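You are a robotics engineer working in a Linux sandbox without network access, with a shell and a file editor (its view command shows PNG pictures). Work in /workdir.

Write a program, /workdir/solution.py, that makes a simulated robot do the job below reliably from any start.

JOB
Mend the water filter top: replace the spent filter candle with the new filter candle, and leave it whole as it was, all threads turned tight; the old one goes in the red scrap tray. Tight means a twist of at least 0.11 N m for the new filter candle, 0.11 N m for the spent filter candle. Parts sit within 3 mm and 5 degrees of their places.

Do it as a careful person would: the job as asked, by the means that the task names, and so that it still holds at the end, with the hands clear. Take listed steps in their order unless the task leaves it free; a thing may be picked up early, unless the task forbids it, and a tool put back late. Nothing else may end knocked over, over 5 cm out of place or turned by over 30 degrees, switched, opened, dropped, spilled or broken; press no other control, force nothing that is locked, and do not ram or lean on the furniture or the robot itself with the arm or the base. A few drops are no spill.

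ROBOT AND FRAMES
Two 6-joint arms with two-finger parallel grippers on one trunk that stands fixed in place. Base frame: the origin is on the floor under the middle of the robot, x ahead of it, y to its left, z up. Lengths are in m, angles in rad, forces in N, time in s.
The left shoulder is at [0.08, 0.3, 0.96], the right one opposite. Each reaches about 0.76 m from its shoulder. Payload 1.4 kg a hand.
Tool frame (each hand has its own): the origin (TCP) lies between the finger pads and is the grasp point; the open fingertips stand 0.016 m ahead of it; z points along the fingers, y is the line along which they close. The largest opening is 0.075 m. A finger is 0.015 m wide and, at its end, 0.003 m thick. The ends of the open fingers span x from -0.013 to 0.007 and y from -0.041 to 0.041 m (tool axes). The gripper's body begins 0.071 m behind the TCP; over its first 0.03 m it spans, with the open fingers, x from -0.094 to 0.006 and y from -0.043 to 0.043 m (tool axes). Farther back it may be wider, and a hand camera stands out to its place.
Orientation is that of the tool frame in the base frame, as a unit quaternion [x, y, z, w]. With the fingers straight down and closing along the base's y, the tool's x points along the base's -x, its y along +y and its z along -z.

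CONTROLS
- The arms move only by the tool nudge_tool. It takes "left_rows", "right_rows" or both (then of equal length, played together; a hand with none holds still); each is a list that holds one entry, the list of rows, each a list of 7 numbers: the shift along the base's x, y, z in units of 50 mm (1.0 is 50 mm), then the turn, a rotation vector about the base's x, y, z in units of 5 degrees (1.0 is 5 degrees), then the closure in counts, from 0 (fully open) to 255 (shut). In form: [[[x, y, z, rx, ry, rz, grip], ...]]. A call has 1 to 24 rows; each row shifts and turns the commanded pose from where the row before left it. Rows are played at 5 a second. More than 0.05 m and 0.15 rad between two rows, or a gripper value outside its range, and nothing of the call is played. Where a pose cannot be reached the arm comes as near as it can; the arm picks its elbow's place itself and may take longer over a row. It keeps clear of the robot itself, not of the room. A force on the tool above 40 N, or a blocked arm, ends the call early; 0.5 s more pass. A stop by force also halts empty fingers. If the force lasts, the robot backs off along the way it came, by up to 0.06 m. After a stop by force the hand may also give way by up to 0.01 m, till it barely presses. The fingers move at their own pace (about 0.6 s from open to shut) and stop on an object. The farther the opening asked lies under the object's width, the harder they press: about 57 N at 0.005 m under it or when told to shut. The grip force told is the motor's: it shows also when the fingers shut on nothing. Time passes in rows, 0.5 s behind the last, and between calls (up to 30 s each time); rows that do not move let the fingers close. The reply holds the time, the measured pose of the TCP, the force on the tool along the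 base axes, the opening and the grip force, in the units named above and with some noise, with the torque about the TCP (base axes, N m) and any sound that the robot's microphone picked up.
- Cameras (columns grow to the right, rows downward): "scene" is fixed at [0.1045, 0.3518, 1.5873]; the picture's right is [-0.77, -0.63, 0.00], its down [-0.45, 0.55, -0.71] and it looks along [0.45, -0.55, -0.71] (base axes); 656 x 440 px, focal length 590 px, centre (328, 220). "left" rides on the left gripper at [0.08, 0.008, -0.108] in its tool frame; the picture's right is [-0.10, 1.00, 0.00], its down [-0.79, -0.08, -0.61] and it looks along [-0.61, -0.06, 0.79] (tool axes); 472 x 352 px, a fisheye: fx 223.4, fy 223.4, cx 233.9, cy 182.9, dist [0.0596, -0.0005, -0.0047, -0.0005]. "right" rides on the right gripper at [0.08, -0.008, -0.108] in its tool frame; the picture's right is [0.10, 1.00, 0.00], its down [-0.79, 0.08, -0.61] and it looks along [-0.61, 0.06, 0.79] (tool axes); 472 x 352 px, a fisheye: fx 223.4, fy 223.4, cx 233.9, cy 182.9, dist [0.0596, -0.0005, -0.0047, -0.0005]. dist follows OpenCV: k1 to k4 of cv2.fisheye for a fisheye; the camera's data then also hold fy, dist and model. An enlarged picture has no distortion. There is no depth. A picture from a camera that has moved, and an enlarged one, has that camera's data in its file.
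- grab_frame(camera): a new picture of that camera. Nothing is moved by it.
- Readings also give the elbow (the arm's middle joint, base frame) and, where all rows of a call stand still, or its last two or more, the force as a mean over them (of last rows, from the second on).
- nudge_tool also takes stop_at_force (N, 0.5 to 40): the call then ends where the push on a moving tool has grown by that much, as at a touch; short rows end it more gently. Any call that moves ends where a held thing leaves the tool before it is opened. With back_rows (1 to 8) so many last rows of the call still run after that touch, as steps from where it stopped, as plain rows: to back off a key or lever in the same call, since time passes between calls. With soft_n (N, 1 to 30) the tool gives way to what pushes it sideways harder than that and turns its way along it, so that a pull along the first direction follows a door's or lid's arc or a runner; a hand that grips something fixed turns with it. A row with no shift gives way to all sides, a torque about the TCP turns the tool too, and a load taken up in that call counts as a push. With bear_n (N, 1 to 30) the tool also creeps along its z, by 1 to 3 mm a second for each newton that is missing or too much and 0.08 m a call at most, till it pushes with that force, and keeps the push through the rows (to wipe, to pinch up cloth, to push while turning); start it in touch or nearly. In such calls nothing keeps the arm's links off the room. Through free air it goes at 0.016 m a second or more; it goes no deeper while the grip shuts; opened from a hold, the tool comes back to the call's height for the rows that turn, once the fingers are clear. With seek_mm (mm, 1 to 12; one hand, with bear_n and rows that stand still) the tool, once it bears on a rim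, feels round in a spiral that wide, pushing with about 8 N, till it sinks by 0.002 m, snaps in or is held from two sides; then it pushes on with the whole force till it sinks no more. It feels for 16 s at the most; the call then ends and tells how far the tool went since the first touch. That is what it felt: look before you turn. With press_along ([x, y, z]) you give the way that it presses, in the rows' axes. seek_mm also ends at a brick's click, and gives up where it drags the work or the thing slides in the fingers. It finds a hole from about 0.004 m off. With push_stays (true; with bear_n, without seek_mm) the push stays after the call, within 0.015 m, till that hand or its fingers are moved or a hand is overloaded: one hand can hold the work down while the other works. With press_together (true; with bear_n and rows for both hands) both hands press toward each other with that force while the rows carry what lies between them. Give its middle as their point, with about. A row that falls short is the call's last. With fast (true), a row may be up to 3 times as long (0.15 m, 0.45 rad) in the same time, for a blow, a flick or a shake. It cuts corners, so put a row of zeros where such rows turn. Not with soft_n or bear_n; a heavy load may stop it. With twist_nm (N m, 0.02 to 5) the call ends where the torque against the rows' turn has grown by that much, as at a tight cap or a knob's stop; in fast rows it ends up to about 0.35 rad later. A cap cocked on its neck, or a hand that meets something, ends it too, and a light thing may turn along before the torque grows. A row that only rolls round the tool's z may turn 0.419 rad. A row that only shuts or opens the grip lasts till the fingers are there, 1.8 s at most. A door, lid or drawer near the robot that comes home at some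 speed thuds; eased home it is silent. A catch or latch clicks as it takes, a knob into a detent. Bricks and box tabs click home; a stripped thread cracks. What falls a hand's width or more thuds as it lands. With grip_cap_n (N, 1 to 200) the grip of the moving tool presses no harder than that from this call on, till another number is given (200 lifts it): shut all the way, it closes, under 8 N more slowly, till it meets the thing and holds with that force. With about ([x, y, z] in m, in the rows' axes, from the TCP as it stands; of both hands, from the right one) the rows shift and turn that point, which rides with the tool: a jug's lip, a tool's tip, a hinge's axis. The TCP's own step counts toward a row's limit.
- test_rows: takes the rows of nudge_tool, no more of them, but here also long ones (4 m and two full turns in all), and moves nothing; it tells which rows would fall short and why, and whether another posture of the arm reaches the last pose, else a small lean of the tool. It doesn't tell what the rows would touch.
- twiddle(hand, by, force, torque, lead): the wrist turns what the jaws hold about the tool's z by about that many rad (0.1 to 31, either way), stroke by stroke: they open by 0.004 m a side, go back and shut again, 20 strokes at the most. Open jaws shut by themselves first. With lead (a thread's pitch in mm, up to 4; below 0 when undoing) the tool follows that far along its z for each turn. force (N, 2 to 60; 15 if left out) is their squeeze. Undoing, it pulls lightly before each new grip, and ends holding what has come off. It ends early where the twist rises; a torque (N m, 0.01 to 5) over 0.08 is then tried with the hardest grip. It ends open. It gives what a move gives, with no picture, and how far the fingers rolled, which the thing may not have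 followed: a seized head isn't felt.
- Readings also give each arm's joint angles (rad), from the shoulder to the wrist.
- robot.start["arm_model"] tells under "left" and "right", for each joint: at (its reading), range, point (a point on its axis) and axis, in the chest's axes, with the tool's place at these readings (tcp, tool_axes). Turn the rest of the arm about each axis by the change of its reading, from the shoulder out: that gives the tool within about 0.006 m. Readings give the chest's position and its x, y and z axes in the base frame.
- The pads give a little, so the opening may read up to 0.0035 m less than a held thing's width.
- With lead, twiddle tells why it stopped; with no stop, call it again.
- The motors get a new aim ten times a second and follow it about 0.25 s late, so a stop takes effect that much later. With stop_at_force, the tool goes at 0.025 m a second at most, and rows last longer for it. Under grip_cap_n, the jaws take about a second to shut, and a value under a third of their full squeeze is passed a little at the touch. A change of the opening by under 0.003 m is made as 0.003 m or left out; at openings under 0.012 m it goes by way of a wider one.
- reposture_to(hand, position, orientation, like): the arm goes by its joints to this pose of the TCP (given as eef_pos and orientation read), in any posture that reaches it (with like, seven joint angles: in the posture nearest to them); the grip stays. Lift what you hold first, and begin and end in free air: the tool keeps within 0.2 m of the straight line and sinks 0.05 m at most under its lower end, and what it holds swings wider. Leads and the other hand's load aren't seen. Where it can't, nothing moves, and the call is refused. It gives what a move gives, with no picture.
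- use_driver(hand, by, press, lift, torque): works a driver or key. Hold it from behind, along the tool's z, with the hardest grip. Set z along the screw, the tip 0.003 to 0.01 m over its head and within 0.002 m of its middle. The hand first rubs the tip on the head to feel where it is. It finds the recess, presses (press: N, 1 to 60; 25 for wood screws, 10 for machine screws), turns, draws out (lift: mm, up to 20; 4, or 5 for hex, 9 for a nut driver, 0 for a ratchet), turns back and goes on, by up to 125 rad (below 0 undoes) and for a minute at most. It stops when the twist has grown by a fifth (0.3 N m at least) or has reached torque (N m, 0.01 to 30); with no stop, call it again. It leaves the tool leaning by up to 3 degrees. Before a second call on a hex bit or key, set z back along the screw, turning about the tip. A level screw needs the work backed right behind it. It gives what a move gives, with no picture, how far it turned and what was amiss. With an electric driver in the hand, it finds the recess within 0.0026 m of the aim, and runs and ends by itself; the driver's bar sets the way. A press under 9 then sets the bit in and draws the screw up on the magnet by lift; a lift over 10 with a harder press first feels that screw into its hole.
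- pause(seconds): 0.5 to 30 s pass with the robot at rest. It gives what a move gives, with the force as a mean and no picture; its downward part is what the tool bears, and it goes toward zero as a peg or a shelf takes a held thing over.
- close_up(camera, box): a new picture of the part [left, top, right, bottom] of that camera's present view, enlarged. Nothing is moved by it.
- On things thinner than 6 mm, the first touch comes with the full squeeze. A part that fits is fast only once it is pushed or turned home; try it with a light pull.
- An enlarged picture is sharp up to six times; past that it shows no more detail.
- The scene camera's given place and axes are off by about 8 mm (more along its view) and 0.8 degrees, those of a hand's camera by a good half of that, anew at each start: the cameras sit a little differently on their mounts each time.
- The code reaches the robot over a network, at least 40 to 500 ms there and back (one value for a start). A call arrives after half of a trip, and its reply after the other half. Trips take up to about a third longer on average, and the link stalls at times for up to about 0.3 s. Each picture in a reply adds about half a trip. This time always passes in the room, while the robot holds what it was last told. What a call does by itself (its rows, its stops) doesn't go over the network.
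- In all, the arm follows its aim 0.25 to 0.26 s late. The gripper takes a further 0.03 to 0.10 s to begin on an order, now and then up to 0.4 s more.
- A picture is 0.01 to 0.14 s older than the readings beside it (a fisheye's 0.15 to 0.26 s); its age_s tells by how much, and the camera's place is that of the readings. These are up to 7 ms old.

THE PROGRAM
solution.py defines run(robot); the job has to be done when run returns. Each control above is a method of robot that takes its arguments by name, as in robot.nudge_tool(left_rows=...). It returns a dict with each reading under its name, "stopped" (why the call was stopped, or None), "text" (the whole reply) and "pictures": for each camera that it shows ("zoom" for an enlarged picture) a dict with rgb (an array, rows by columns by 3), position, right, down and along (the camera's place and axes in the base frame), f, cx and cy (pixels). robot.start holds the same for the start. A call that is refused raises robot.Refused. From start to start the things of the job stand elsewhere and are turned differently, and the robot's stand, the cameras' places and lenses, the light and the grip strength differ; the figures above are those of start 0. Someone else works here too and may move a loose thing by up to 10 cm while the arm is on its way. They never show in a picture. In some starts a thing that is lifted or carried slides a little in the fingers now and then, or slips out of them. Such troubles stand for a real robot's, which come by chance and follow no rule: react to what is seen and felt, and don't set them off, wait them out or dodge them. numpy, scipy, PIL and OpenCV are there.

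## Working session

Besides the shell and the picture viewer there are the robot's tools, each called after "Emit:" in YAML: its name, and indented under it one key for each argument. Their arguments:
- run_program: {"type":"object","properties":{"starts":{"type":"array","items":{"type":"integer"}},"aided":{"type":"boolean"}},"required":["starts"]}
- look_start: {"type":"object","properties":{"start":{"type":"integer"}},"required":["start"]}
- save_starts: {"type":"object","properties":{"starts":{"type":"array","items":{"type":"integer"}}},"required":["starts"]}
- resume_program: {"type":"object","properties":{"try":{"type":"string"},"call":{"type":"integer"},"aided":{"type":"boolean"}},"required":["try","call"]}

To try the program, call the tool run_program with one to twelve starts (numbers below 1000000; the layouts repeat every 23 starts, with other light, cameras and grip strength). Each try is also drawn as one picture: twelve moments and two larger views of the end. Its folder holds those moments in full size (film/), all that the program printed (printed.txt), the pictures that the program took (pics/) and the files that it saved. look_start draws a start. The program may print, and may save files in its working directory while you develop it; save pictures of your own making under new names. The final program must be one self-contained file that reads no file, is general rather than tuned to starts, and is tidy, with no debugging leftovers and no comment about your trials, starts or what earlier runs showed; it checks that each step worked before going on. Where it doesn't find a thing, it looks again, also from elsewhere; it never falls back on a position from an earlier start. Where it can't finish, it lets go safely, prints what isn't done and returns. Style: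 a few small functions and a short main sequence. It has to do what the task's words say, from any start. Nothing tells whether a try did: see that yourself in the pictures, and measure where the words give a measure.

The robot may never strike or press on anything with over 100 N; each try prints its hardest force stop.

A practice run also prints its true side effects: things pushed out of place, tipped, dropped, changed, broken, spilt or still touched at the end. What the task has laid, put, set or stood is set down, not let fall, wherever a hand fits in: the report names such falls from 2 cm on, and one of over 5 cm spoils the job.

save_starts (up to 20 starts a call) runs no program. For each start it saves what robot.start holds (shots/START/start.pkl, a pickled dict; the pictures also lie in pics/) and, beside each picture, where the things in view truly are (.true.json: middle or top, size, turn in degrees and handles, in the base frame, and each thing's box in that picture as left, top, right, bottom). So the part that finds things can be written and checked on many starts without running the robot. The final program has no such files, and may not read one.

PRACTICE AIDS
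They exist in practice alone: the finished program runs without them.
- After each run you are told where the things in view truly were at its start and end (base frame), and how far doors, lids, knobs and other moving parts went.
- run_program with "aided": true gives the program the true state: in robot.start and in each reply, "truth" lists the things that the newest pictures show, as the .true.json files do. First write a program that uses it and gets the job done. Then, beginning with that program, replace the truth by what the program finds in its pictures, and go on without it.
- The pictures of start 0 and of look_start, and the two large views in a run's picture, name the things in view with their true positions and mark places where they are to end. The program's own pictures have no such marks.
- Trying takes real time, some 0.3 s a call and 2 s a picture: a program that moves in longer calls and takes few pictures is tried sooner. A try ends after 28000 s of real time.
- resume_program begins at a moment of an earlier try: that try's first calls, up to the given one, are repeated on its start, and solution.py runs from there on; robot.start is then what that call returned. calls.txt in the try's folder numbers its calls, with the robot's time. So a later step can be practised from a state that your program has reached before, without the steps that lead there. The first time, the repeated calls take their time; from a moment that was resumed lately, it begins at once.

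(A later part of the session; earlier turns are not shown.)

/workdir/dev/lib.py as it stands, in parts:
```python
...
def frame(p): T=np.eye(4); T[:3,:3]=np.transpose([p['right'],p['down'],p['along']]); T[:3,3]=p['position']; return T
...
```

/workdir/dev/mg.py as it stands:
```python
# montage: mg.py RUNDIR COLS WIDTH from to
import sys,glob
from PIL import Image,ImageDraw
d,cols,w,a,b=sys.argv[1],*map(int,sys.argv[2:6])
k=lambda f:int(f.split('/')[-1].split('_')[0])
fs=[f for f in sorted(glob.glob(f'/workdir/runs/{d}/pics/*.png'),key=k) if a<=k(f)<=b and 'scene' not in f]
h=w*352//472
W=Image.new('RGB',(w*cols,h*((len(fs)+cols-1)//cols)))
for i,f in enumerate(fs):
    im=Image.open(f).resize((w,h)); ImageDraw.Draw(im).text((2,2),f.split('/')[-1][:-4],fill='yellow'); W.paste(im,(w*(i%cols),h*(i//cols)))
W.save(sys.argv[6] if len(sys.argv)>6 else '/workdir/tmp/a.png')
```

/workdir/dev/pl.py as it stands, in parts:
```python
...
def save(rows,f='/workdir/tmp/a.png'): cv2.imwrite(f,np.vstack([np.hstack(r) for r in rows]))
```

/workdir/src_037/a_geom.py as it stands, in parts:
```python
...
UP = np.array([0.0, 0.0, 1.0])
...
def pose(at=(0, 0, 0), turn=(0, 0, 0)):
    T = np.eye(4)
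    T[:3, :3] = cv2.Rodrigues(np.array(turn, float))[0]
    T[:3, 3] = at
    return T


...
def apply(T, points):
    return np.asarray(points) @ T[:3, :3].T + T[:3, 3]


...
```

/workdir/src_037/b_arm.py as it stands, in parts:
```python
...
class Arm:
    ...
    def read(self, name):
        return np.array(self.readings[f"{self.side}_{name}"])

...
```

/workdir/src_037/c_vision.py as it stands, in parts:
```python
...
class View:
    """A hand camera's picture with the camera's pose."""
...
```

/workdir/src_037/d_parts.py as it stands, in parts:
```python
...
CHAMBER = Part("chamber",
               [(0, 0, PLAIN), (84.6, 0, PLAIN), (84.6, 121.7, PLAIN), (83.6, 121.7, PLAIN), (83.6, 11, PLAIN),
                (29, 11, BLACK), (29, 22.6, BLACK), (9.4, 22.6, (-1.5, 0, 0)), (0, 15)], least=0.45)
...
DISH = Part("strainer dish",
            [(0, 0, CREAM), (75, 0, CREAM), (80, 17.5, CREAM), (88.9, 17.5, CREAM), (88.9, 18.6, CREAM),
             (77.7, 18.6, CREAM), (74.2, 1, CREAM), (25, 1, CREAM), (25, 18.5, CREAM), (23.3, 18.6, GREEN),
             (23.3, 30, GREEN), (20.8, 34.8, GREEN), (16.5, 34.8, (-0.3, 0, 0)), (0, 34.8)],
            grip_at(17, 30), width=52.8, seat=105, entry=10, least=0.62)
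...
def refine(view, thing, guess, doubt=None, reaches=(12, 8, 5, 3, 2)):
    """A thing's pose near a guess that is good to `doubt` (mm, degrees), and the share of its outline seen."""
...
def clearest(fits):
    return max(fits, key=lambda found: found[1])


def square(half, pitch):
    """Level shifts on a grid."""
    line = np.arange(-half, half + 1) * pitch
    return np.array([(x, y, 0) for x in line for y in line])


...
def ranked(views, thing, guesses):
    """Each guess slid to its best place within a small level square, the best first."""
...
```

Emit:
run_program:
  starts: [245,246,247,248,249,250,251,252,253,254,255,256]

```text
start 245: the program ran to its end; ended at 811 s after 529 calls; force stops 0; side effects: none; picture: runs/037_start245/film.png
truly, at the start (base frame, m): chamber lid middle [0.497, -0.21, 0.889], turned -90.0 degrees; new filter candle middle [0.464, 0.258, 0.774], turned -17.0 degrees; red scrap tray top [0.4, 0.022, 0.751], turned 27.0 degrees; scrap tray middle [0.4, 0.022, 0.762], turned -63.0 degrees
truly, at the end (base frame, m): candle cage middle [0.493, -0.212, 0.804], turned -90.0 degrees; strainer dish middle [0.492, -0.211, 0.862], turned -91.0 degrees; carbon cartridge middle [0.492, -0.212, 0.871], turned -91.0 degrees; chamber lid middle [0.494, -0.211, 0.889], turned -89.0 degrees; new filter candle middle [0.493, -0.212, 0.795], turned 121.0 degrees; spent filter candle middle [0.402, 0.023, 0.785], turned -62.0 degrees; red scrap tray top [0.4, 0.022, 0.751], turned 27.0 degrees; filter chamber middle [0.493, -0.212, 0.808], turned -90.0 degrees; scrap tray middle [0.4, 0.022, 0.762], turned -63.0 degrees; filter work board middle [0.497, -0.01, 0.748], turned -90.0 degrees

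start 246: the program ran to its end; ended at 831 s after 526 calls; force stops 0; side effects: none; picture: runs/037_start246/film.png
truly, at the start (base frame, m): chamber lid middle [0.497, -0.31, 0.889], turned -90.0 degrees; new filter candle middle [0.5, 0.116, 0.774], turned -66.0 degrees; red scrap tray top [0.474, -0.088, 0.751], turned 4.0 degrees; filter chamber middle [0.497, -0.31, 0.808], turned -90.0 degrees; washing basket middle [0.57, 0.505, 0.78], turned 0.0 degrees; green school t-shirt middle [0.573, 0.511, 0.769], its own corners (two of the hem, then the upper outer ends) [[0.586, 0.478, 0.745], [0.59, 0.504, 0.74], [0.658, 0.569, 0.74], [0.471, 0.484, 0.74]], the middle of its top edge [0.555, 0.555, 0.741], 22% lying open; scrap tray middle [0.474, -0.088, 0.762], turned -86.0 degrees; filter work board middle [0.497, -0.11, 0.748], turned -90.0 degrees
truly, at the end (base frame, m): candle cage middle [0.483, -0.305, 0.804], turned -87.0 degrees; strainer dish middle [0.483, -0.305, 0.862], turned -89.0 degrees; carbon cartridge middle [0.483, -0.305, 0.871], turned -90.0 degrees; chamber lid middle [0.482, -0.305, 0.889], turned -89.0 degrees; new filter candle middle [0.482, -0.305, 0.795], turned 106.0 degrees; spent filter candle middle [0.472, -0.086, 0.785], turned 46.0 degrees; red scrap tray top [0.474, -0.088, 0.751], turned 4.0 degrees; filter chamber middle [0.482, -0.305, 0.808], turned -91.0 degrees; scrap tray middle [0.474, -0.088, 0.762], turned -86.0 degrees; filter work board middle [0.497, -0.11, 0.748], turned -90.0 degrees; washing basket middle [0.57, 0.505, 0.78], turned 0.0 degrees; green school t-shirt middle [0.573, 0.511, 0.769], its own corners (two of the hem, then the upper outer ends) [[0.586, 0.478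, 0.745], [0.59, 0.504, 0.74], [0.658, 0.569, 0.74], [0.471, 0.484, 0.74]], the middle of its top edge [0.555, 0.555, 0.741], 22% lying open
stopped in row 4 (right hand): the held thing left the tool; the commanded pose is now the measured one

start 247: the program ran to its end; ended at 780 s after 534 calls; force stops 0; side effects: none; picture: runs/037_start247/film.png
truly, at the start (base frame, m): chamber lid middle [0.497, -0.21, 0.889], turned -90.0 degrees; new filter candle middle [0.389, 0.413, 0.774], turned 103.0 degrees; red scrap tray top [0.523, 0.047, 0.751], turned 71.0 degrees; filter work board middle [0.497, -0.01, 0.748], turned -90.0 degrees; scrap tray middle [0.523, 0.047, 0.762], turned -19.0 degrees; filter chamber middle [0.497, -0.21, 0.808], turned -90.0 degrees
truly, at the end (base frame, m): candle cage middle [0.493, -0.207, 0.804], turned -90.0 degrees; strainer dish middle [0.492, -0.208, 0.862], turned -93.0 degrees; carbon cartridge middle [0.492, -0.208, 0.871], turned -94.0 degrees; chamber lid middle [0.492, -0.208, 0.889], turned -90.0 degrees; new filter candle middle [0.493, -0.208, 0.795], turned 170.0 degrees; spent filter candle middle [0.523, 0.042, 0.785], turned -67.0 degrees; red scrap tray top [0.524, 0.047, 0.751], turned 72.0 degrees; filter chamber middle [0.493, -0.208, 0.808], turned -93.0 degrees; scrap tray middle [0.524, 0.047, 0.762], turned -18.0 degrees

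start 248: the program ran to its end; ended at 899 s after 518 calls; force stops 0; side effects: none; picture: runs/037_start248/film.png
truly, at the start (base frame, m): chamber lid middle [0.497, -0.26, 0.889], turned -90.0 degrees; new filter candle middle [0.509, 0.207, 0.774], turned 22.0 degrees; red scrap tray top [0.439, 0.026, 0.751], turned 156.0 degrees; filter chamber middle [0.497, -0.26, 0.808], turned -90.0 degrees; filter work board middle [0.497, -0.06, 0.748], turned -90.0 degrees; scrap tray middle [0.439, 0.026, 0.762], turned 66.0 degrees
truly, at the end (base frame, m): candle cage middle [0.497, -0.262, 0.804], turned -91.0 degrees; strainer dish middle [0.494, -0.261, 0.862], turned -91.0 degrees; carbon cartridge middle [0.494, -0.26, 0.871], turned -92.0 degrees; chamber lid middle [0.495, -0.261, 0.889], turned -91.0 degrees; new filter candle middle [0.496, -0.261, 0.795], turned 115.0 degrees; spent filter candle middle [0.442, 0.028, 0.785], turned -58.0 degrees; red scrap tray top [0.439, 0.026, 0.751], turned 156.0 degrees; filter chamber middle [0.496, -0.261, 0.808], turned -90.0 degrees; scrap tray middle [0.439, 0.026, 0.762], turned 66.0 degrees; filter work board middle [0.497, -0.06, 0.748], turned -90.0 degrees; washing basket middle [0.57, 0.555, 0.78], turned 0.0 degrees; green school t-shirt middle [0.573, 0.561, 0.769], its own corners (two of the hem, then the upper outer ends) [[0.586, 0.528, 0.745], [0.59, 0.554, 0.74], [0.658, 0.619, 0.74], [0.471, 0.534, 0.74]], the middle of its top edge [0.555, 0.605, 0.741], 22% lying open

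start 249: the program ran to its end; ended at 721 s after 490 calls; force stops 0; side effects: none; picture: runs/037_start249/film.png
truly, at the start (base frame, m): chamber lid middle [0.497, -0.26, 0.889], turned -90.0 degrees; new filter candle middle [0.519, 0.301, 0.774], turned 35.0 degrees; red scrap tray top [0.368, -0.008, 0.751], turned -62.0 degrees; filter chamber middle [0.497, -0.26, 0.808], turned -90.0 degrees; scrap tray middle [0.368, -0.008, 0.762], turned -152.0 degrees; filter work board middle [0.497, -0.06, 0.748], turned -90.0 degrees
truly, at the end (base frame, m): candle cage middle [0.49, -0.261, 0.804], turned -90.0 degrees; strainer dish middle [0.491, -0.261, 0.862], turned -90.0 degrees; carbon cartridge middle [0.491, -0.26, 0.871], turned -90.0 degrees; chamber lid middle [0.491, -0.261, 0.889], turned -91.0 degrees; new filter candle middle [0.491, -0.26, 0.795], turned -66.0 degrees; spent filter candle middle [0.374, -0.006, 0.785], turned -59.0 degrees; red scrap tray top [0.368, -0.008, 0.751], turned -62.0 degrees; filter chamber middle [0.491, -0.26, 0.808], turned -89.0 degrees; scrap tray middle [0.368, -0.008, 0.762], turned -152.0 degrees; filter work board middle [0.497, -0.06, 0.748], turned -90.0 degrees

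start 250: the program ran to its end; ended at 827 s after 573 calls; force stops 0; side effects: none; picture: runs/037_start250/film.png
truly, at the start (base frame, m): chamber lid middle [0.547, -0.26, 0.889], turned -90.0 degrees; new filter candle middle [0.472, 0.099, 0.774], turned 168.0 degrees; red scrap tray top [0.411, -0.071, 0.751], turned 47.0 degrees; filter chamber middle [0.547, -0.26, 0.808], turned -90.0 degrees; scrap tray middle [0.411, -0.071, 0.762], turned -43.0 degrees; filter work board middle [0.547, -0.06, 0.748], turned -90.0 degrees
truly, at the end (base frame, m): candle cage middle [0.544, -0.257, 0.804], turned -90.0 degrees; strainer dish middle [0.541, -0.257, 0.862], turned -90.0 degrees; chamber lid middle [0.544, -0.257, 0.889], turned -90.0 degrees; new filter candle middle [0.543, -0.258, 0.795], turned 113.0 degrees; spent filter candle middle [0.41, -0.072, 0.785], turned -64.0 degrees; red scrap tray top [0.411, -0.071, 0.751], turned 47.0 degrees; filter chamber middle [0.543, -0.258, 0.808], turned -90.0 degrees; scrap tray middle [0.411, -0.071, 0.762], turned -43.0 degrees

start 251: the program ran to its end; ended at 808 s after 516 calls; force stops 0; side effects: none; picture: runs/037_start251/film.png
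truly, at the start (base frame, m): chamber lid middle [0.397, -0.21, 0.889], turned -90.0 degrees; new filter candle middle [0.423, 0.307, 0.774], turned 0.0 degrees; red scrap tray top [0.349, 0.134, 0.751], turned -167.0 degrees; filter chamber middle [0.397, -0.21, 0.808], turned -90.0 degrees; scrap tray middle [0.349, 0.134, 0.762], turned 103.0 degrees; filter work board middle [0.397, -0.01, 0.748], turned -90.0 degrees; washing basket middle [0.47, 0.605, 0.78], turned 0.0 degrees; green school t-shirt middle [0.473, 0.611, 0.769], its own corners (two of the hem, then the upper outer ends) [[0.486, 0.578, 0.745], [0.49, 0.604, 0.74], [0.558, 0.669, 0.74], [0.371, 0.584, 0.74]], the middle of its top edge [0.455, 0.655, 0.741], 22% lying open
truly, at the end (base frame, m): candle cage middle [0.395, -0.21, 0.804], turned -88.0 degrees; chamber lid middle [0.395, -0.21, 0.889], turned -88.0 degrees; new filter candle middle [0.394, -0.21, 0.795], turned -89.0 degrees; spent filter candle middle [0.354, 0.137, 0.785], turned -53.0 degrees; red scrap tray top [0.349, 0.134, 0.751], turned -167.0 degrees; filter chamber middle [0.394, -0.21, 0.808], turned -94.0 degrees; scrap tray middle [0.349, 0.134, 0.762], turned 103.0 degrees; filter work board middle [0.397, -0.01, 0.748], turned -90.0 degrees; washing basket middle [0.47, 0.605, 0.78], turned 0.0 degrees; green school t-shirt middle [0.473, 0.611, 0.769], its own corners (two of the hem, then the upper outer ends) [[0.486, 0.578, 0.745], [0.49, 0.604, 0.74], [0.558, 0.669, 0.74], [0.371, 0.584, 0.74]], the middle of its top edge [0.455, 0.655, 0.741], 22% lying open

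start 252: the program ran to its end; ended at 976 s after 523 calls; force stops 0; side effects: none; picture: runs/037_start252/film.png
truly, at the start (base frame, m): chamber lid middle [0.497, -0.21, 0.889], turned -90.0 degrees; new filter candle middle [0.461, 0.24, 0.774], turned -37.0 degrees; red scrap tray top [0.503, 0.009, 0.751], turned 99.0 degrees; filter chamber middle [0.497, -0.21, 0.808], turned -90.0 degrees; filter work board middle [0.497, -0.01, 0.748], turned -90.0 degrees; scrap tray middle [0.503, 0.009, 0.762], turned 9.0 degrees
truly, at the end (base frame, m): candle cage middle [0.494, -0.21, 0.804], turned -91.0 degrees; strainer dish middle [0.495, -0.21, 0.862], turned -91.0 degrees; carbon cartridge middle [0.495, -0.209, 0.871], turned -90.0 degrees; chamber lid middle [0.495, -0.211, 0.889], turned -90.0 degrees; new filter candle middle [0.494, -0.21, 0.795], turned 81.0 degrees; spent filter candle middle [0.507, 0.014, 0.785], turned -67.0 degrees; red scrap tray top [0.503, 0.009, 0.751], turned 99.0 degrees; filter chamber middle [0.494, -0.21, 0.808], turned -91.0 degrees; scrap tray middle [0.503, 0.009, 0.762], turned 9.0 degrees; filter work board middle [0.497, -0.01, 0.748], turned -90.0 degrees

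start 253: the program ran to its end; ended at 1094 s after 637 calls; force stops 0; side effects: none; picture: runs/037_start253/film.png
truly, at the start (base frame, m): chamber lid middle [0.547, -0.31, 0.889], turned -90.0 degrees; new filter candle middle [0.505, 0.145, 0.774], turned 13.0 degrees; red scrap tray top [0.532, -0.123, 0.751], turned 66.0 degrees
truly, at the end (base frame, m): candle cage middle [0.543, -0.31, 0.804], turned -90.0 degrees; strainer dish middle [0.542, -0.31, 0.862], turned -90.0 degrees; chamber lid middle [0.545, -0.311, 0.889], turned -90.0 degrees; new filter candle middle [0.543, -0.31, 0.795], turned 77.0 degrees; spent filter candle middle [0.537, -0.122, 0.785], turned -67.0 degrees; red scrap tray top [0.532, -0.123, 0.751], turned 66.0 degrees; filter chamber middle [0.543, -0.31, 0.808], turned -90.0 degrees; scrap tray middle [0.532, -0.123, 0.762], turned -24.0 degrees; filter work board middle [0.547, -0.11, 0.748], turned -90.0 degrees

start 254: the program ran to its end; ended at 850 s after 554 calls; force stops 0; side effects: none; picture: runs/037_start254/film.png
truly, at the start (base frame, m): chamber lid middle [0.497, -0.21, 0.889], turned -90.0 degrees; new filter candle middle [0.478, 0.26, 0.774], turned 141.0 degrees; red scrap tray top [0.516, 0.066, 0.751], turned 14.0 degrees; scrap tray middle [0.516, 0.066, 0.762], turned -76.0 degrees
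truly, at the end (base frame, m): candle cage middle [0.492, -0.211, 0.804], turned -90.0 degrees; strainer dish middle [0.49, -0.21, 0.862], turned -90.0 degrees; carbon cartridge middle [0.491, -0.211, 0.871], turned -90.0 degrees; chamber lid middle [0.493, -0.21, 0.889], turned -89.0 degrees; new filter candle middle [0.492, -0.21, 0.795], turned 124.0 degrees; spent filter candle middle [0.522, 0.069, 0.785], turned -70.0 degrees; red scrap tray top [0.519, 0.068, 0.751], turned 14.0 degrees; filter chamber middle [0.492, -0.21, 0.808], turned -92.0 degrees; scrap tray middle [0.519, 0.068, 0.762], turned -76.0 degrees

start 255: the program ran to its end; ended at 924 s after 537 calls; force stops 0; side effects: none; picture: runs/037_start255/film.png
truly, at the start (base frame, m): chamber lid middle [0.497, -0.21, 0.889], turned -90.0 degrees; new filter candle middle [0.46, 0.299, 0.774], turned 96.0 degrees; red scrap tray top [0.426, 0.114, 0.751], turned 137.0 degrees; filter chamber middle [0.497, -0.21, 0.808], turned -90.0 degrees; scrap tray middle [0.426, 0.114, 0.762], turned 47.0 degrees; filter work board middle [0.497, -0.01, 0.748], turned -90.0 degrees
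truly, at the end (base frame, m): candle cage middle [0.491, -0.214, 0.804], turned -91.0 degrees; strainer dish middle [0.491, -0.214, 0.862], turned -91.0 degrees; carbon cartridge middle [0.492, -0.213, 0.871], turned -90.0 degrees; chamber lid middle [0.491, -0.213, 0.889], turned -90.0 degrees; new filter candle middle [0.491, -0.214, 0.795], turned 122.0 degrees; spent filter candle middle [0.431, 0.122, 0.785], turned -51.0 degrees; red scrap tray top [0.426, 0.115, 0.751], turned 137.0 degrees; filter chamber middle [0.491, -0.214, 0.808], turned -90.0 degrees; scrap tray middle [0.426, 0.115, 0.762], turned 47.0 degrees
stopped in row 5 (left hand): the held thing left the tool; the commanded pose is now the measured one

start 256: the program ran to its end; ended at 753 s after 482 calls; force stops 0; side effects: none; picture: runs/037_start256/film.png
truly, at the start (base frame, m): chamber lid middle [0.547, -0.36, 0.889], turned -90.0 degrees; new filter candle middle [0.507, 0.055, 0.774], turned -102.0 degrees; red scrap tray top [0.502, -0.084, 0.751], turned -89.0 degrees; filter chamber middle [0.547, -0.36, 0.808], turned -90.0 degrees; scrap tray middle [0.502, -0.084, 0.762], turned -179.0 degrees; filter work board middle [0.547, -0.16, 0.748], turned -90.0 degrees; washing basket middle [0.62, 0.455, 0.78], turned 0.0 degrees; green school t-shirt middle [0.623, 0.461, 0.769], its own corners (two of the hem, then the upper outer ends) [[0.636, 0.428, 0.745], [0.64, 0.454, 0.74], [0.708, 0.519, 0.74], [0.521, 0.434, 0.74]], the middle of its top edge [0.605, 0.505, 0.741], 22% lying open
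truly, at the end (base frame, m): candle cage middle [0.542, -0.359, 0.804], turned -88.0 degrees; strainer dish middle [0.542, -0.357, 0.862], turned -90.0 degrees; chamber lid middle [0.543, -0.358, 0.889], turned -89.0 degrees; new filter candle middle [0.543, -0.359, 0.795], turned 101.0 degrees; spent filter candle middle [0.506, -0.082, 0.785], turned -54.0 degrees; red scrap tray top [0.502, -0.084, 0.751], turned -89.0 degrees; filter chamber middle [0.543, -0.359, 0.808], turned -90.0 degrees; scrap tray middle [0.502, -0.084, 0.762], turned -179.0 degrees; filter work board middle [0.547, -0.16, 0.748], turned -90.0 degrees; washing basket middle [0.62, 0.455, 0.78], turned 0.0 degrees; green school t-shirt middle [0.623, 0.461, 0.769], its own corners (two of the hem, then the upper outer ends) [[0.636, 0.428, 0.745], [0.64, 0.454, 0.74], [0.708, 0.519, 0.74], [0.521, 0.434, 0.74]], the middle of its top edge [0.605, 0.505, 0.741], 22% lying open
```

```bash
cd /workdir; for s in $(seq 245 256); do echo "$s: $(cat runs/037_start$s/printed.txt | tr '\n' '|' | cut -c1-250)"; done; ls runs/037_start251 runs/037_start251/film; sed -n 400,406p runs/037_start251/calls.txt | cut -c1-250
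```

```text
245: 
246: stopped in row 4 (right hand): the held thing left the tool; the commanded pose is now the measured one|
247: 
248: 
249: 
250: 
251: 
252: 
253: 
254: 
255: stopped in row 5 (left hand): the held thing left the tool; the commanded pose is now the measured one|
256: 
runs/037_start251:
calls.txt
film
film.png
pics
printed.txt
solution.py

runs/037_start251/film:
00_0s.png
01_39s.png
02_62s.png
03_96s.png
04_138s.png
05_179s.png
06_256s.png
07_320s.png
08_459s.png
09_632s.png
10_702s.png
11_808s.png
400 648.1 s nudge_tool
401 649.4 s nudge_tool
402 650.6 s pause
403 650.7 s grab_frame
404 653.1 s nudge_tool
405 654.4 s nudge_tool
406 655.5 s pause
```

View /workdir/runs/037_start251/film.png

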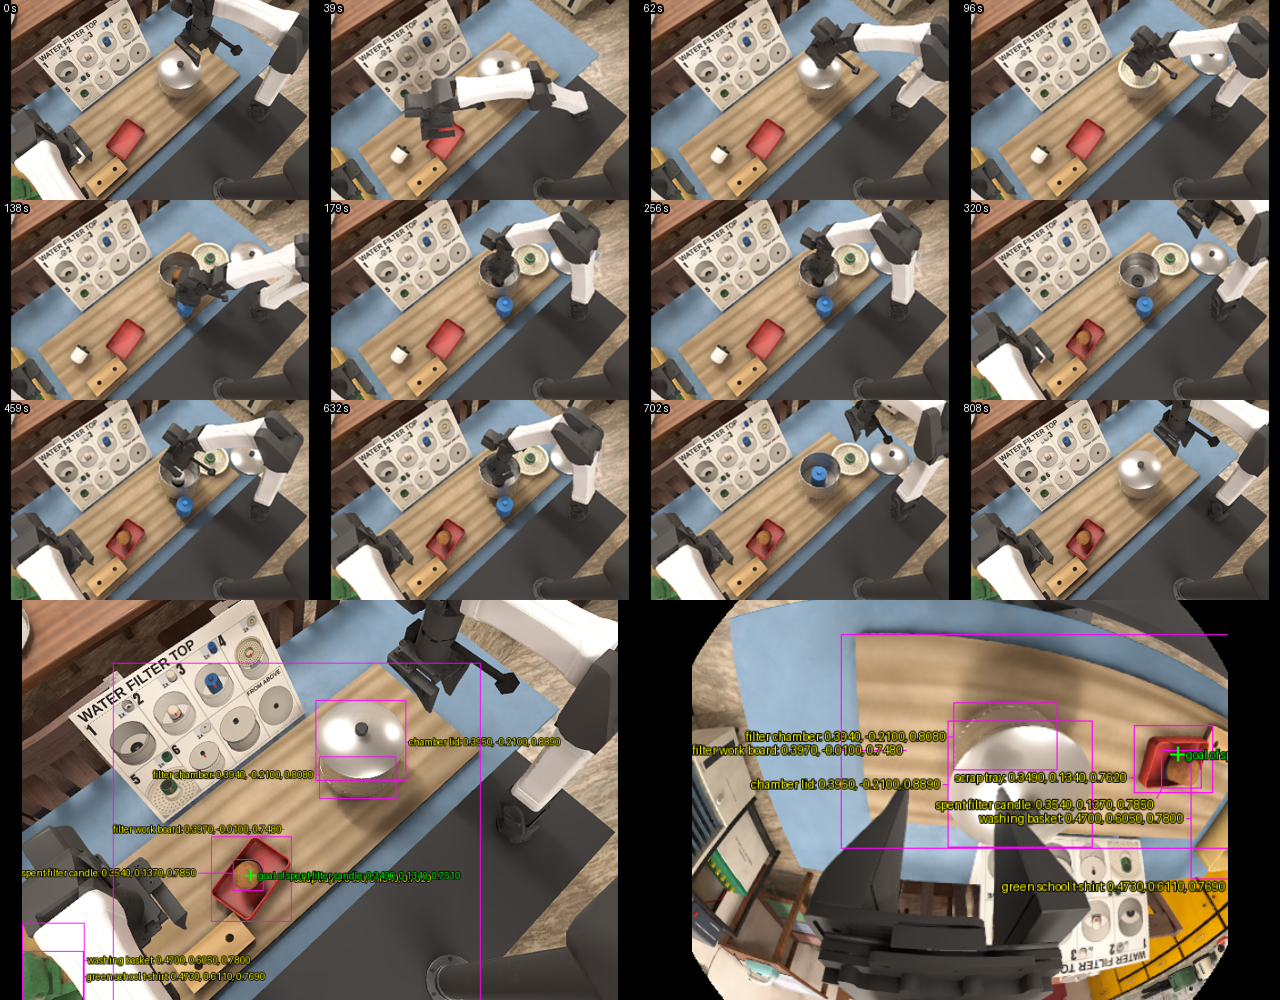

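```bash
cd /workdir && ls runs/037_start251/pics | grep png | tail -22 | tr '\n' ' '; echo; python3 - <<'E'
import glob
from PIL import Image,ImageDraw
k=lambda f:int(f.split('/')[-1].split('_')[0])
fs=sorted(glob.glob('/workdir/runs/037_start251/pics/*_right.png'),key=k)[-15:]
W=Image.new('RGB',(354*5,264*3))
for i,f in enumerate(fs):
    im=Image.open(f).resize((354,264)); ImageDraw.Draw(im).text((2,2),f.split('/')[-1][:-4],fill='yellow'); W.paste(im,(354*(i%5),264*(i//5)))
W.save('/workdir/tmp/a.png')
W=Image.new('RGB',(1280,1200))
for i,s in enumerate((246,255)): W.paste(Image.open(f'/workdir/runs/037_start{s}/film.png').crop((0,0,1280,600)),(0,600*i))
W.save('/workdir/tmp/b.png')
E
```

```text
293_right.png 296_right.png 312_right.png 319_right.png 325_right.png 451_right.png 455_right.png 459_right.png 472_right.png 484_right.png 488_right.png 493_right.png 497_right.png 504_right.png 516_right.png 521_right.png 525_right.png 529_right.png 535_right.png 544_right.png 550_right.png 566_right.png 
```

View /workdir/tmp/a.png

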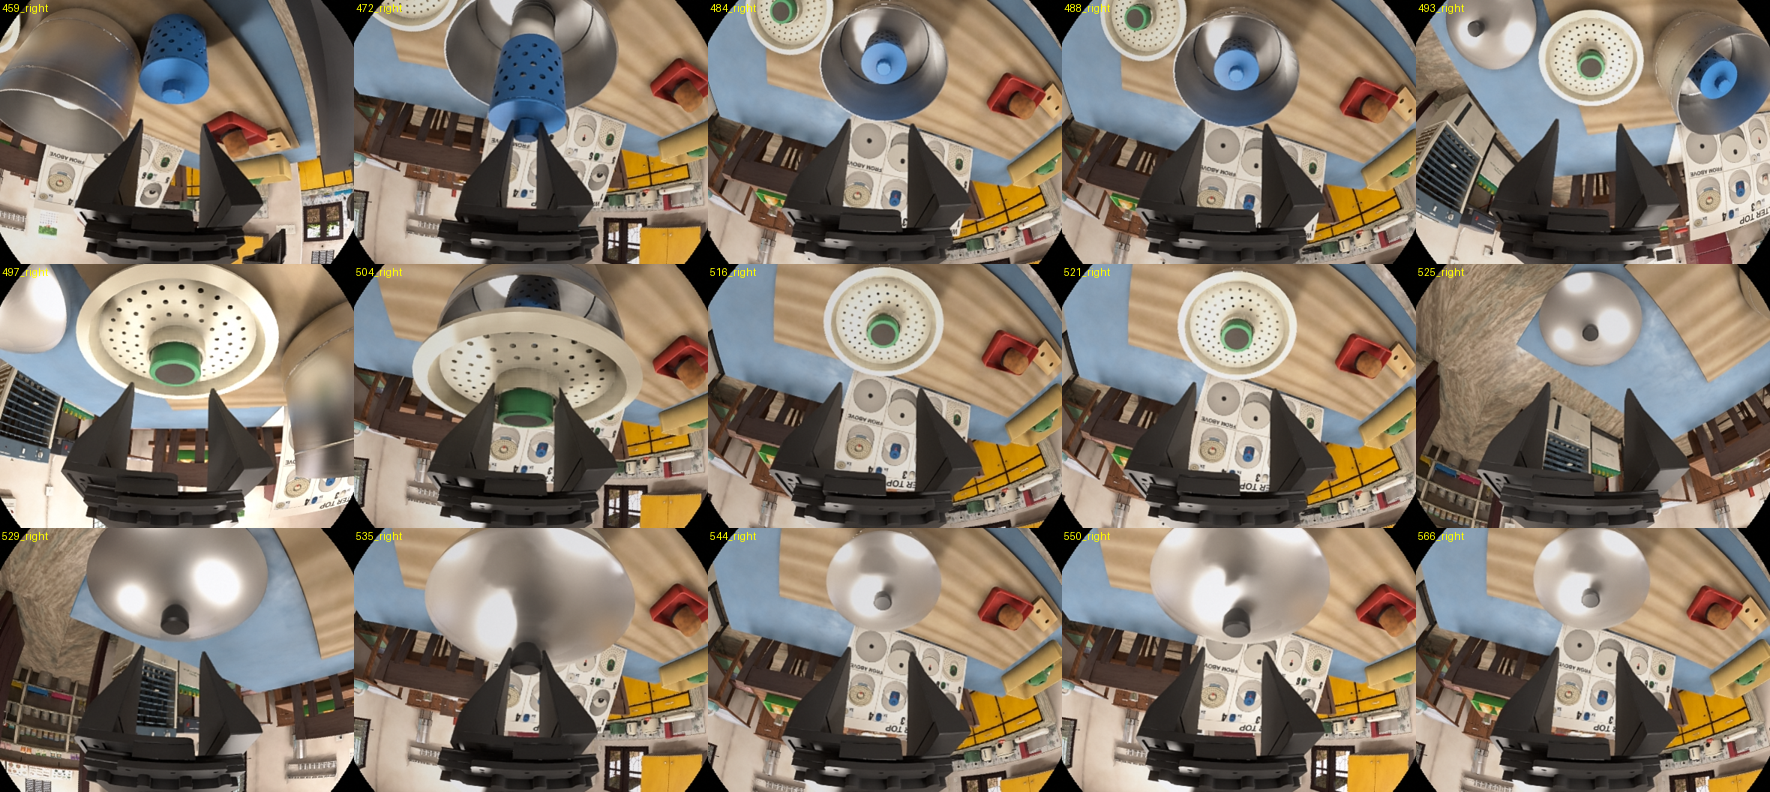

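View /workdir/tmp/b.png

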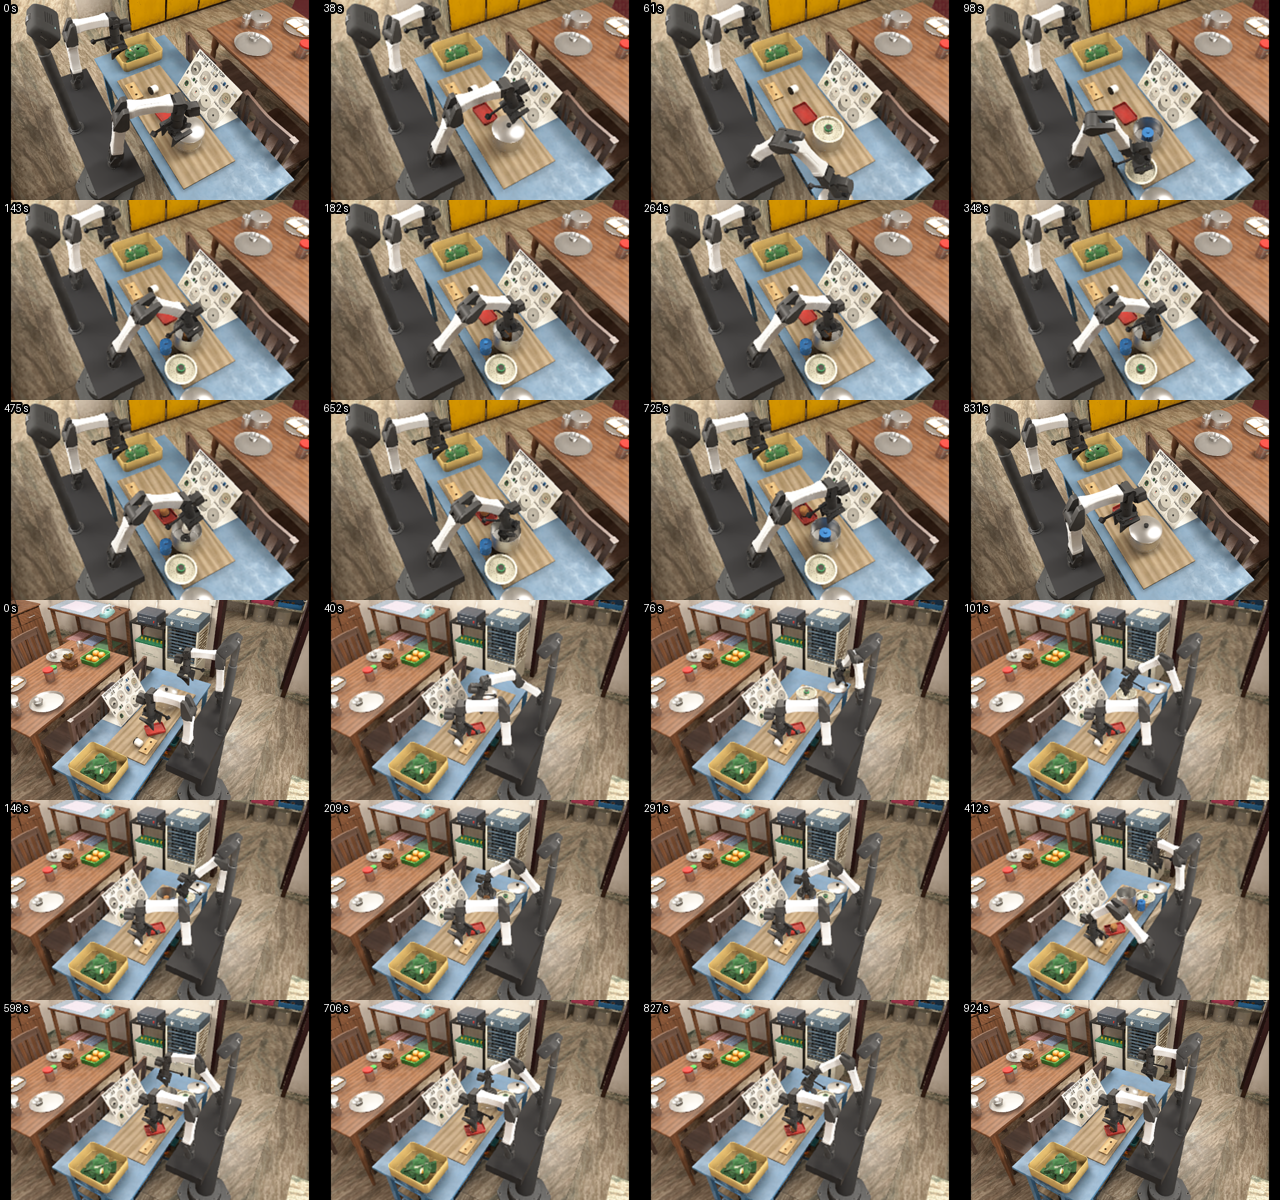

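```bash
cd /workdir && ls runs/037_start246/pics | grep png | tr '\n' ' '; echo; ls runs/037_start255/pics | grep left.png | tr '\n' ' '; echo; cat runs/037_start251/pics/488_right.json | head -c 700; echo; python3 dev/mg.py 037_start246 7 236 20 300; python3 - <<'E'
import glob
from PIL import Image,ImageDraw
k=lambda f:int(f.split('/')[-1].split('_')[0])
fs=sorted(glob.glob('/workdir/runs/037_start255/pics/*_left.png'),key=k)[6:]
W=Image.new('RGB',(236*7,176*((len(fs)+6)//7)))
for i,f in enumerate(fs):
    im=Image.open(f).resize((236,176)); ImageDraw.Draw(im).text((2,2),f.split('/')[-1][:-4],fill='yellow'); W.paste(im,(236*(i%7),176*(i//7)))
W.save('/workdir/tmp/b.png')
E
```

```text
000_left.png 000_right.png 000_scene.png 004_right.png 007_right.png 012_right.png 017_right.png 022_right.png 027_right.png 032_right.png 037_right.png 043_right.png 054_right.png 063_right.png 068_right.png 073_right.png 080_right.png 088_right.png 093_right.png 098_right.png 104_right.png 112_right.png 117_right.png 121_right.png 208_right.png 212_right.png 217_right.png 222_right.png 226_right.png 235_right.png 239_right.png 242_right.png 251_right.png 255_right.png 259_left.png 262_left.png 266_left.png 270_left.png 275_left.png 279_left.png 283_left.png 287_left.png 292_left.png 302_left.png 308_right.png 311_right.png 322_right.png 326_right.png 336_right.png 344_right.png 348_right.png 475_right.png 479_right.png 483_right.png 489_right.png 499_right.png 503_right.png 507_right.png 511_right.png 518_right.png 529_right.png 534_right.png 548_right.png 552_right.png 556_right.png 562_right.png 568_right.png 576_right.png 
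000_left.png 244_left.png 246_left.png 250_left.png 255_left.png 259_left.png 263_left.png 268_left.png 272_left.png 276_left.png 280_left.png 292_left.png 297_left.png 302_left.png 313_left.png 317_left.png 321_left.png 327_left.png 331_left.png 339_left.png 
{"position": [0.2902, -0.2448, 1.0687], "right": [-0.3596, 0.9326, -0.0302], "down": [0.5985, 0.2553, 0.7594], "along": [0.7159, 0.2551, -0.65], "f": 223.4, "cx": 233.9, "cy": 182.9, "fy": 223.4, "dist": [0.0596, -0.0005, -0.0047, -0.0005], "model": "fisheye", "age_s": 0.185}
```

View /workdir/tmp/a.png

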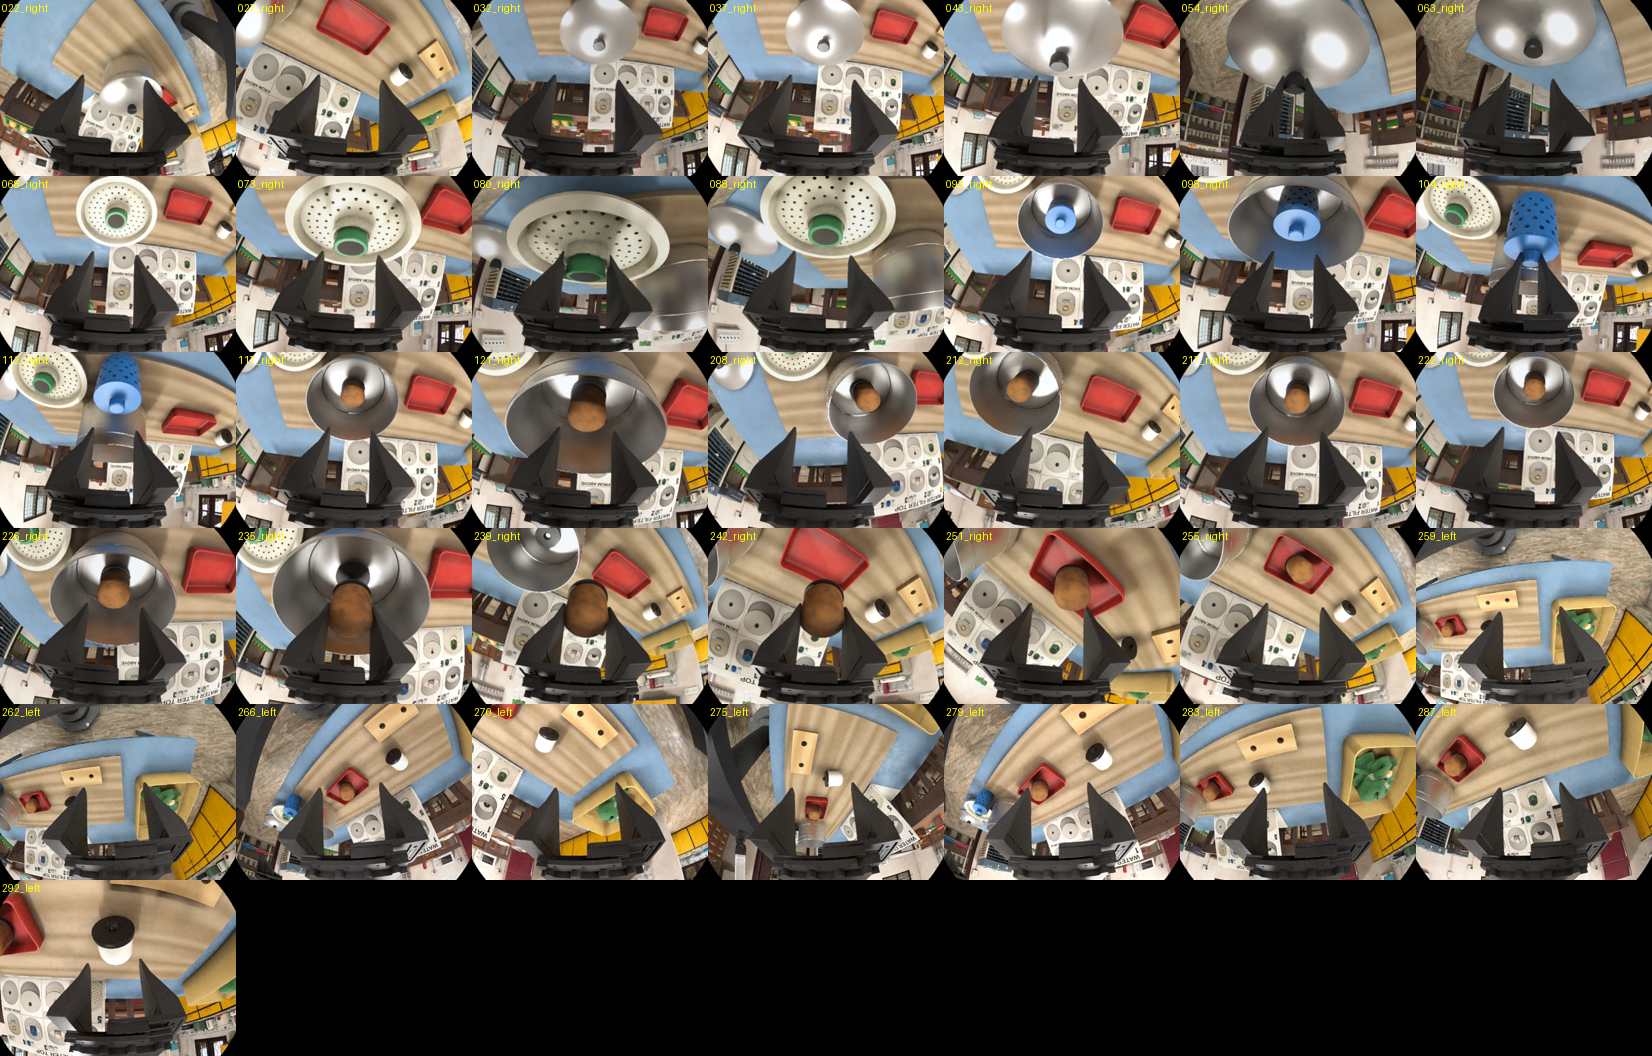

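View /workdir/tmp/b.png

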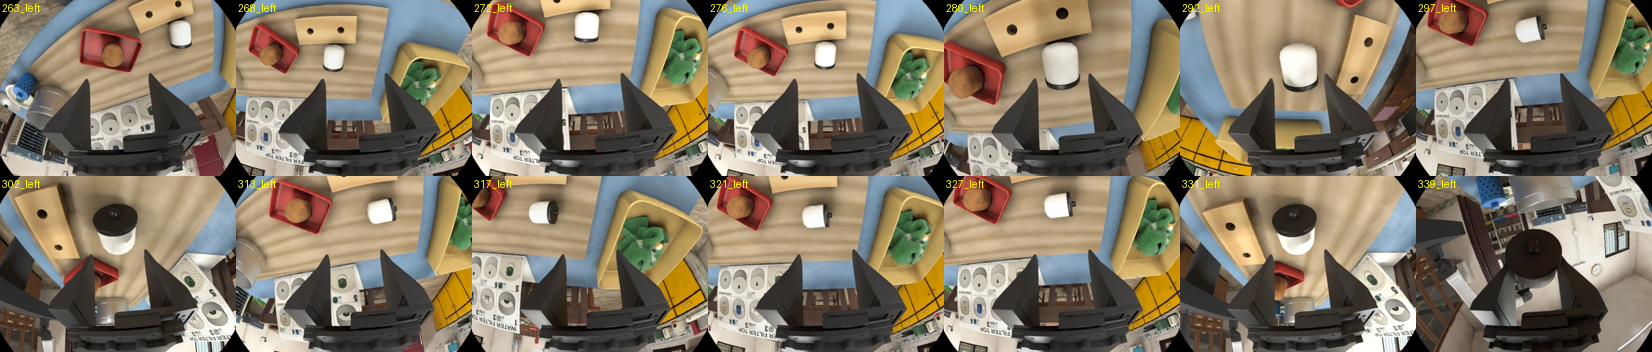

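```bash
cd /workdir && cat > tmp/meas.py <<'E'
exec(open('/workdir/dev/lib.py').read())
from PIL import Image
k=lambda f:int(f.split('/')[-1].split('_')[0])
def load(f,B):
    p=json.load(open(f[:-4]+'.json')); p['rgb']=np.array(Image.open(f).convert('RGB'))
    v=View(p,pose(-B)@frame(p)); v.usable[165:,90:390]=0; return v
def best(v,thing,c,z):
    return clearest(refine(v,thing,g,(10,10,10,3,3,.01),(8,5,3,2,2)) for g in ranked([v],thing,[pose(c+s+(z+h)*UP) for s in square(1,.02) for h in(-.01,0,.01)])[:4])
for s,B,true in((251,(.397,-.01),None),(248,(.497,-.06),(-2,0)),(245,(.497,-.01),(-1,1)),(252,(.497,-.01),(1,0)),(254,(.497,-.01),(-2,0)),(255,(.497,-.01),(0,0))):
    B=np.r_[B,.747]; fs=sorted(glob.glob(f'/workdir/runs/037_start{s}/pics/*_right.png'),key=k)[-26:]
    rows=[]
    for f in fs:
        v=load(f,B)
        if v.camera[2,3]<.29 or abs(v.camera[1,3]+.22)>.06: continue
        for th,z,top in((CHAMBER,0,.1217),(DISH,.105,.0175)):
            T,sh=best(v,th,np.array([0,-.2,0]),z)
            if sh>.6:
                c=apply(T,top*UP); e=v.camera[:3,3]; rows.append((k(f),th.name,round(sh,2),(c*1000).round(1),(e*1000).round(0)))
    print(s,'true dish-chamber',true)
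    for r in rows: print('  ',*r)
E
timeout 550 python3 tmp/meas.py
```

```text
251 true dish-chamber None
   319 chamber 0.65 [   2.4 -198.8  124.9] [-109. -237.  304.]
   451 chamber 0.62 [   1.5 -200.3  124.8] [-108. -237.  301.]
   516 strainer dish 0.82 [   6.6 -200.8  125.7] [-102. -235.  355.]
   521 strainer dish 0.82 [   6.5 -201.   125.7] [-104. -235.  354.]
248 true dish-chamber (-2, 0)
   324 chamber 0.65 [ -10.8 -210.8  114.9] [-110. -230.  305.]
   457 chamber 0.67 [  -7.4 -209.9  114.7] [-110. -230.  301.]
   461 chamber 0.68 [  -8.9 -202.6  120.7] [-239. -231.  317.]
   461 strainer dish 0.61 [  -4.2 -200.3  120.4] [-239. -231.  317.]
   523 strainer dish 0.83 [  -6.3 -211.7  114.3] [-130. -232.  344.]
   527 strainer dish 0.85 [  -5.9 -211.8  114.3] [-133. -229.  343.]
245 true dish-chamber (-1, 1)
   315 chamber 0.64 [  -0.1 -199.9  120.3] [-105. -231.  306.]
   450 chamber 0.6 [   2.3 -198.5  120.9] [-239. -242.  312.]
   496 strainer dish 0.86 [   2.8 -199.6  122.4] [-126. -236.  343.]
   500 strainer dish 0.86 [   3. -200.  123.] [-130. -236.  346.]
252 true dish-chamber (1, 0)
   468 chamber 0.61 [   5.  -196.6  124.1] [-236. -245.  314.]
   529 strainer dish 0.85 [   4.9 -203.9  120.8] [-131. -239.  341.]
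   547 strainer dish 0.86 [   5.7 -205.2  121.3] [-128. -239.  337.]
   551 strainer dish 0.85 [   5.7 -205.3  120.8] [-132. -238.  342.]
254 true dish-chamber (-2, 0)
   479 chamber 0.61 [   6.  -187.4  118.6] [-235. -246.  312.]
   539 strainer dish 0.87 [   3.1 -202.8  121. ] [-130. -242.  342.]
   543 strainer dish 0.86 [   3.6 -203.4  121.7] [-128. -241.  344.]
255 true dish-chamber (0, 0)
   383 chamber 0.61 [   0.4 -204.1  121.6] [-105. -230.  309.]
   560 strainer dish 0.85 [   2.6 -206.9  124. ] [-130. -235.  346.]
   564 strainer dish 0.86 [   2.6 -206.9  124.1] [-132. -236.  345.]
```

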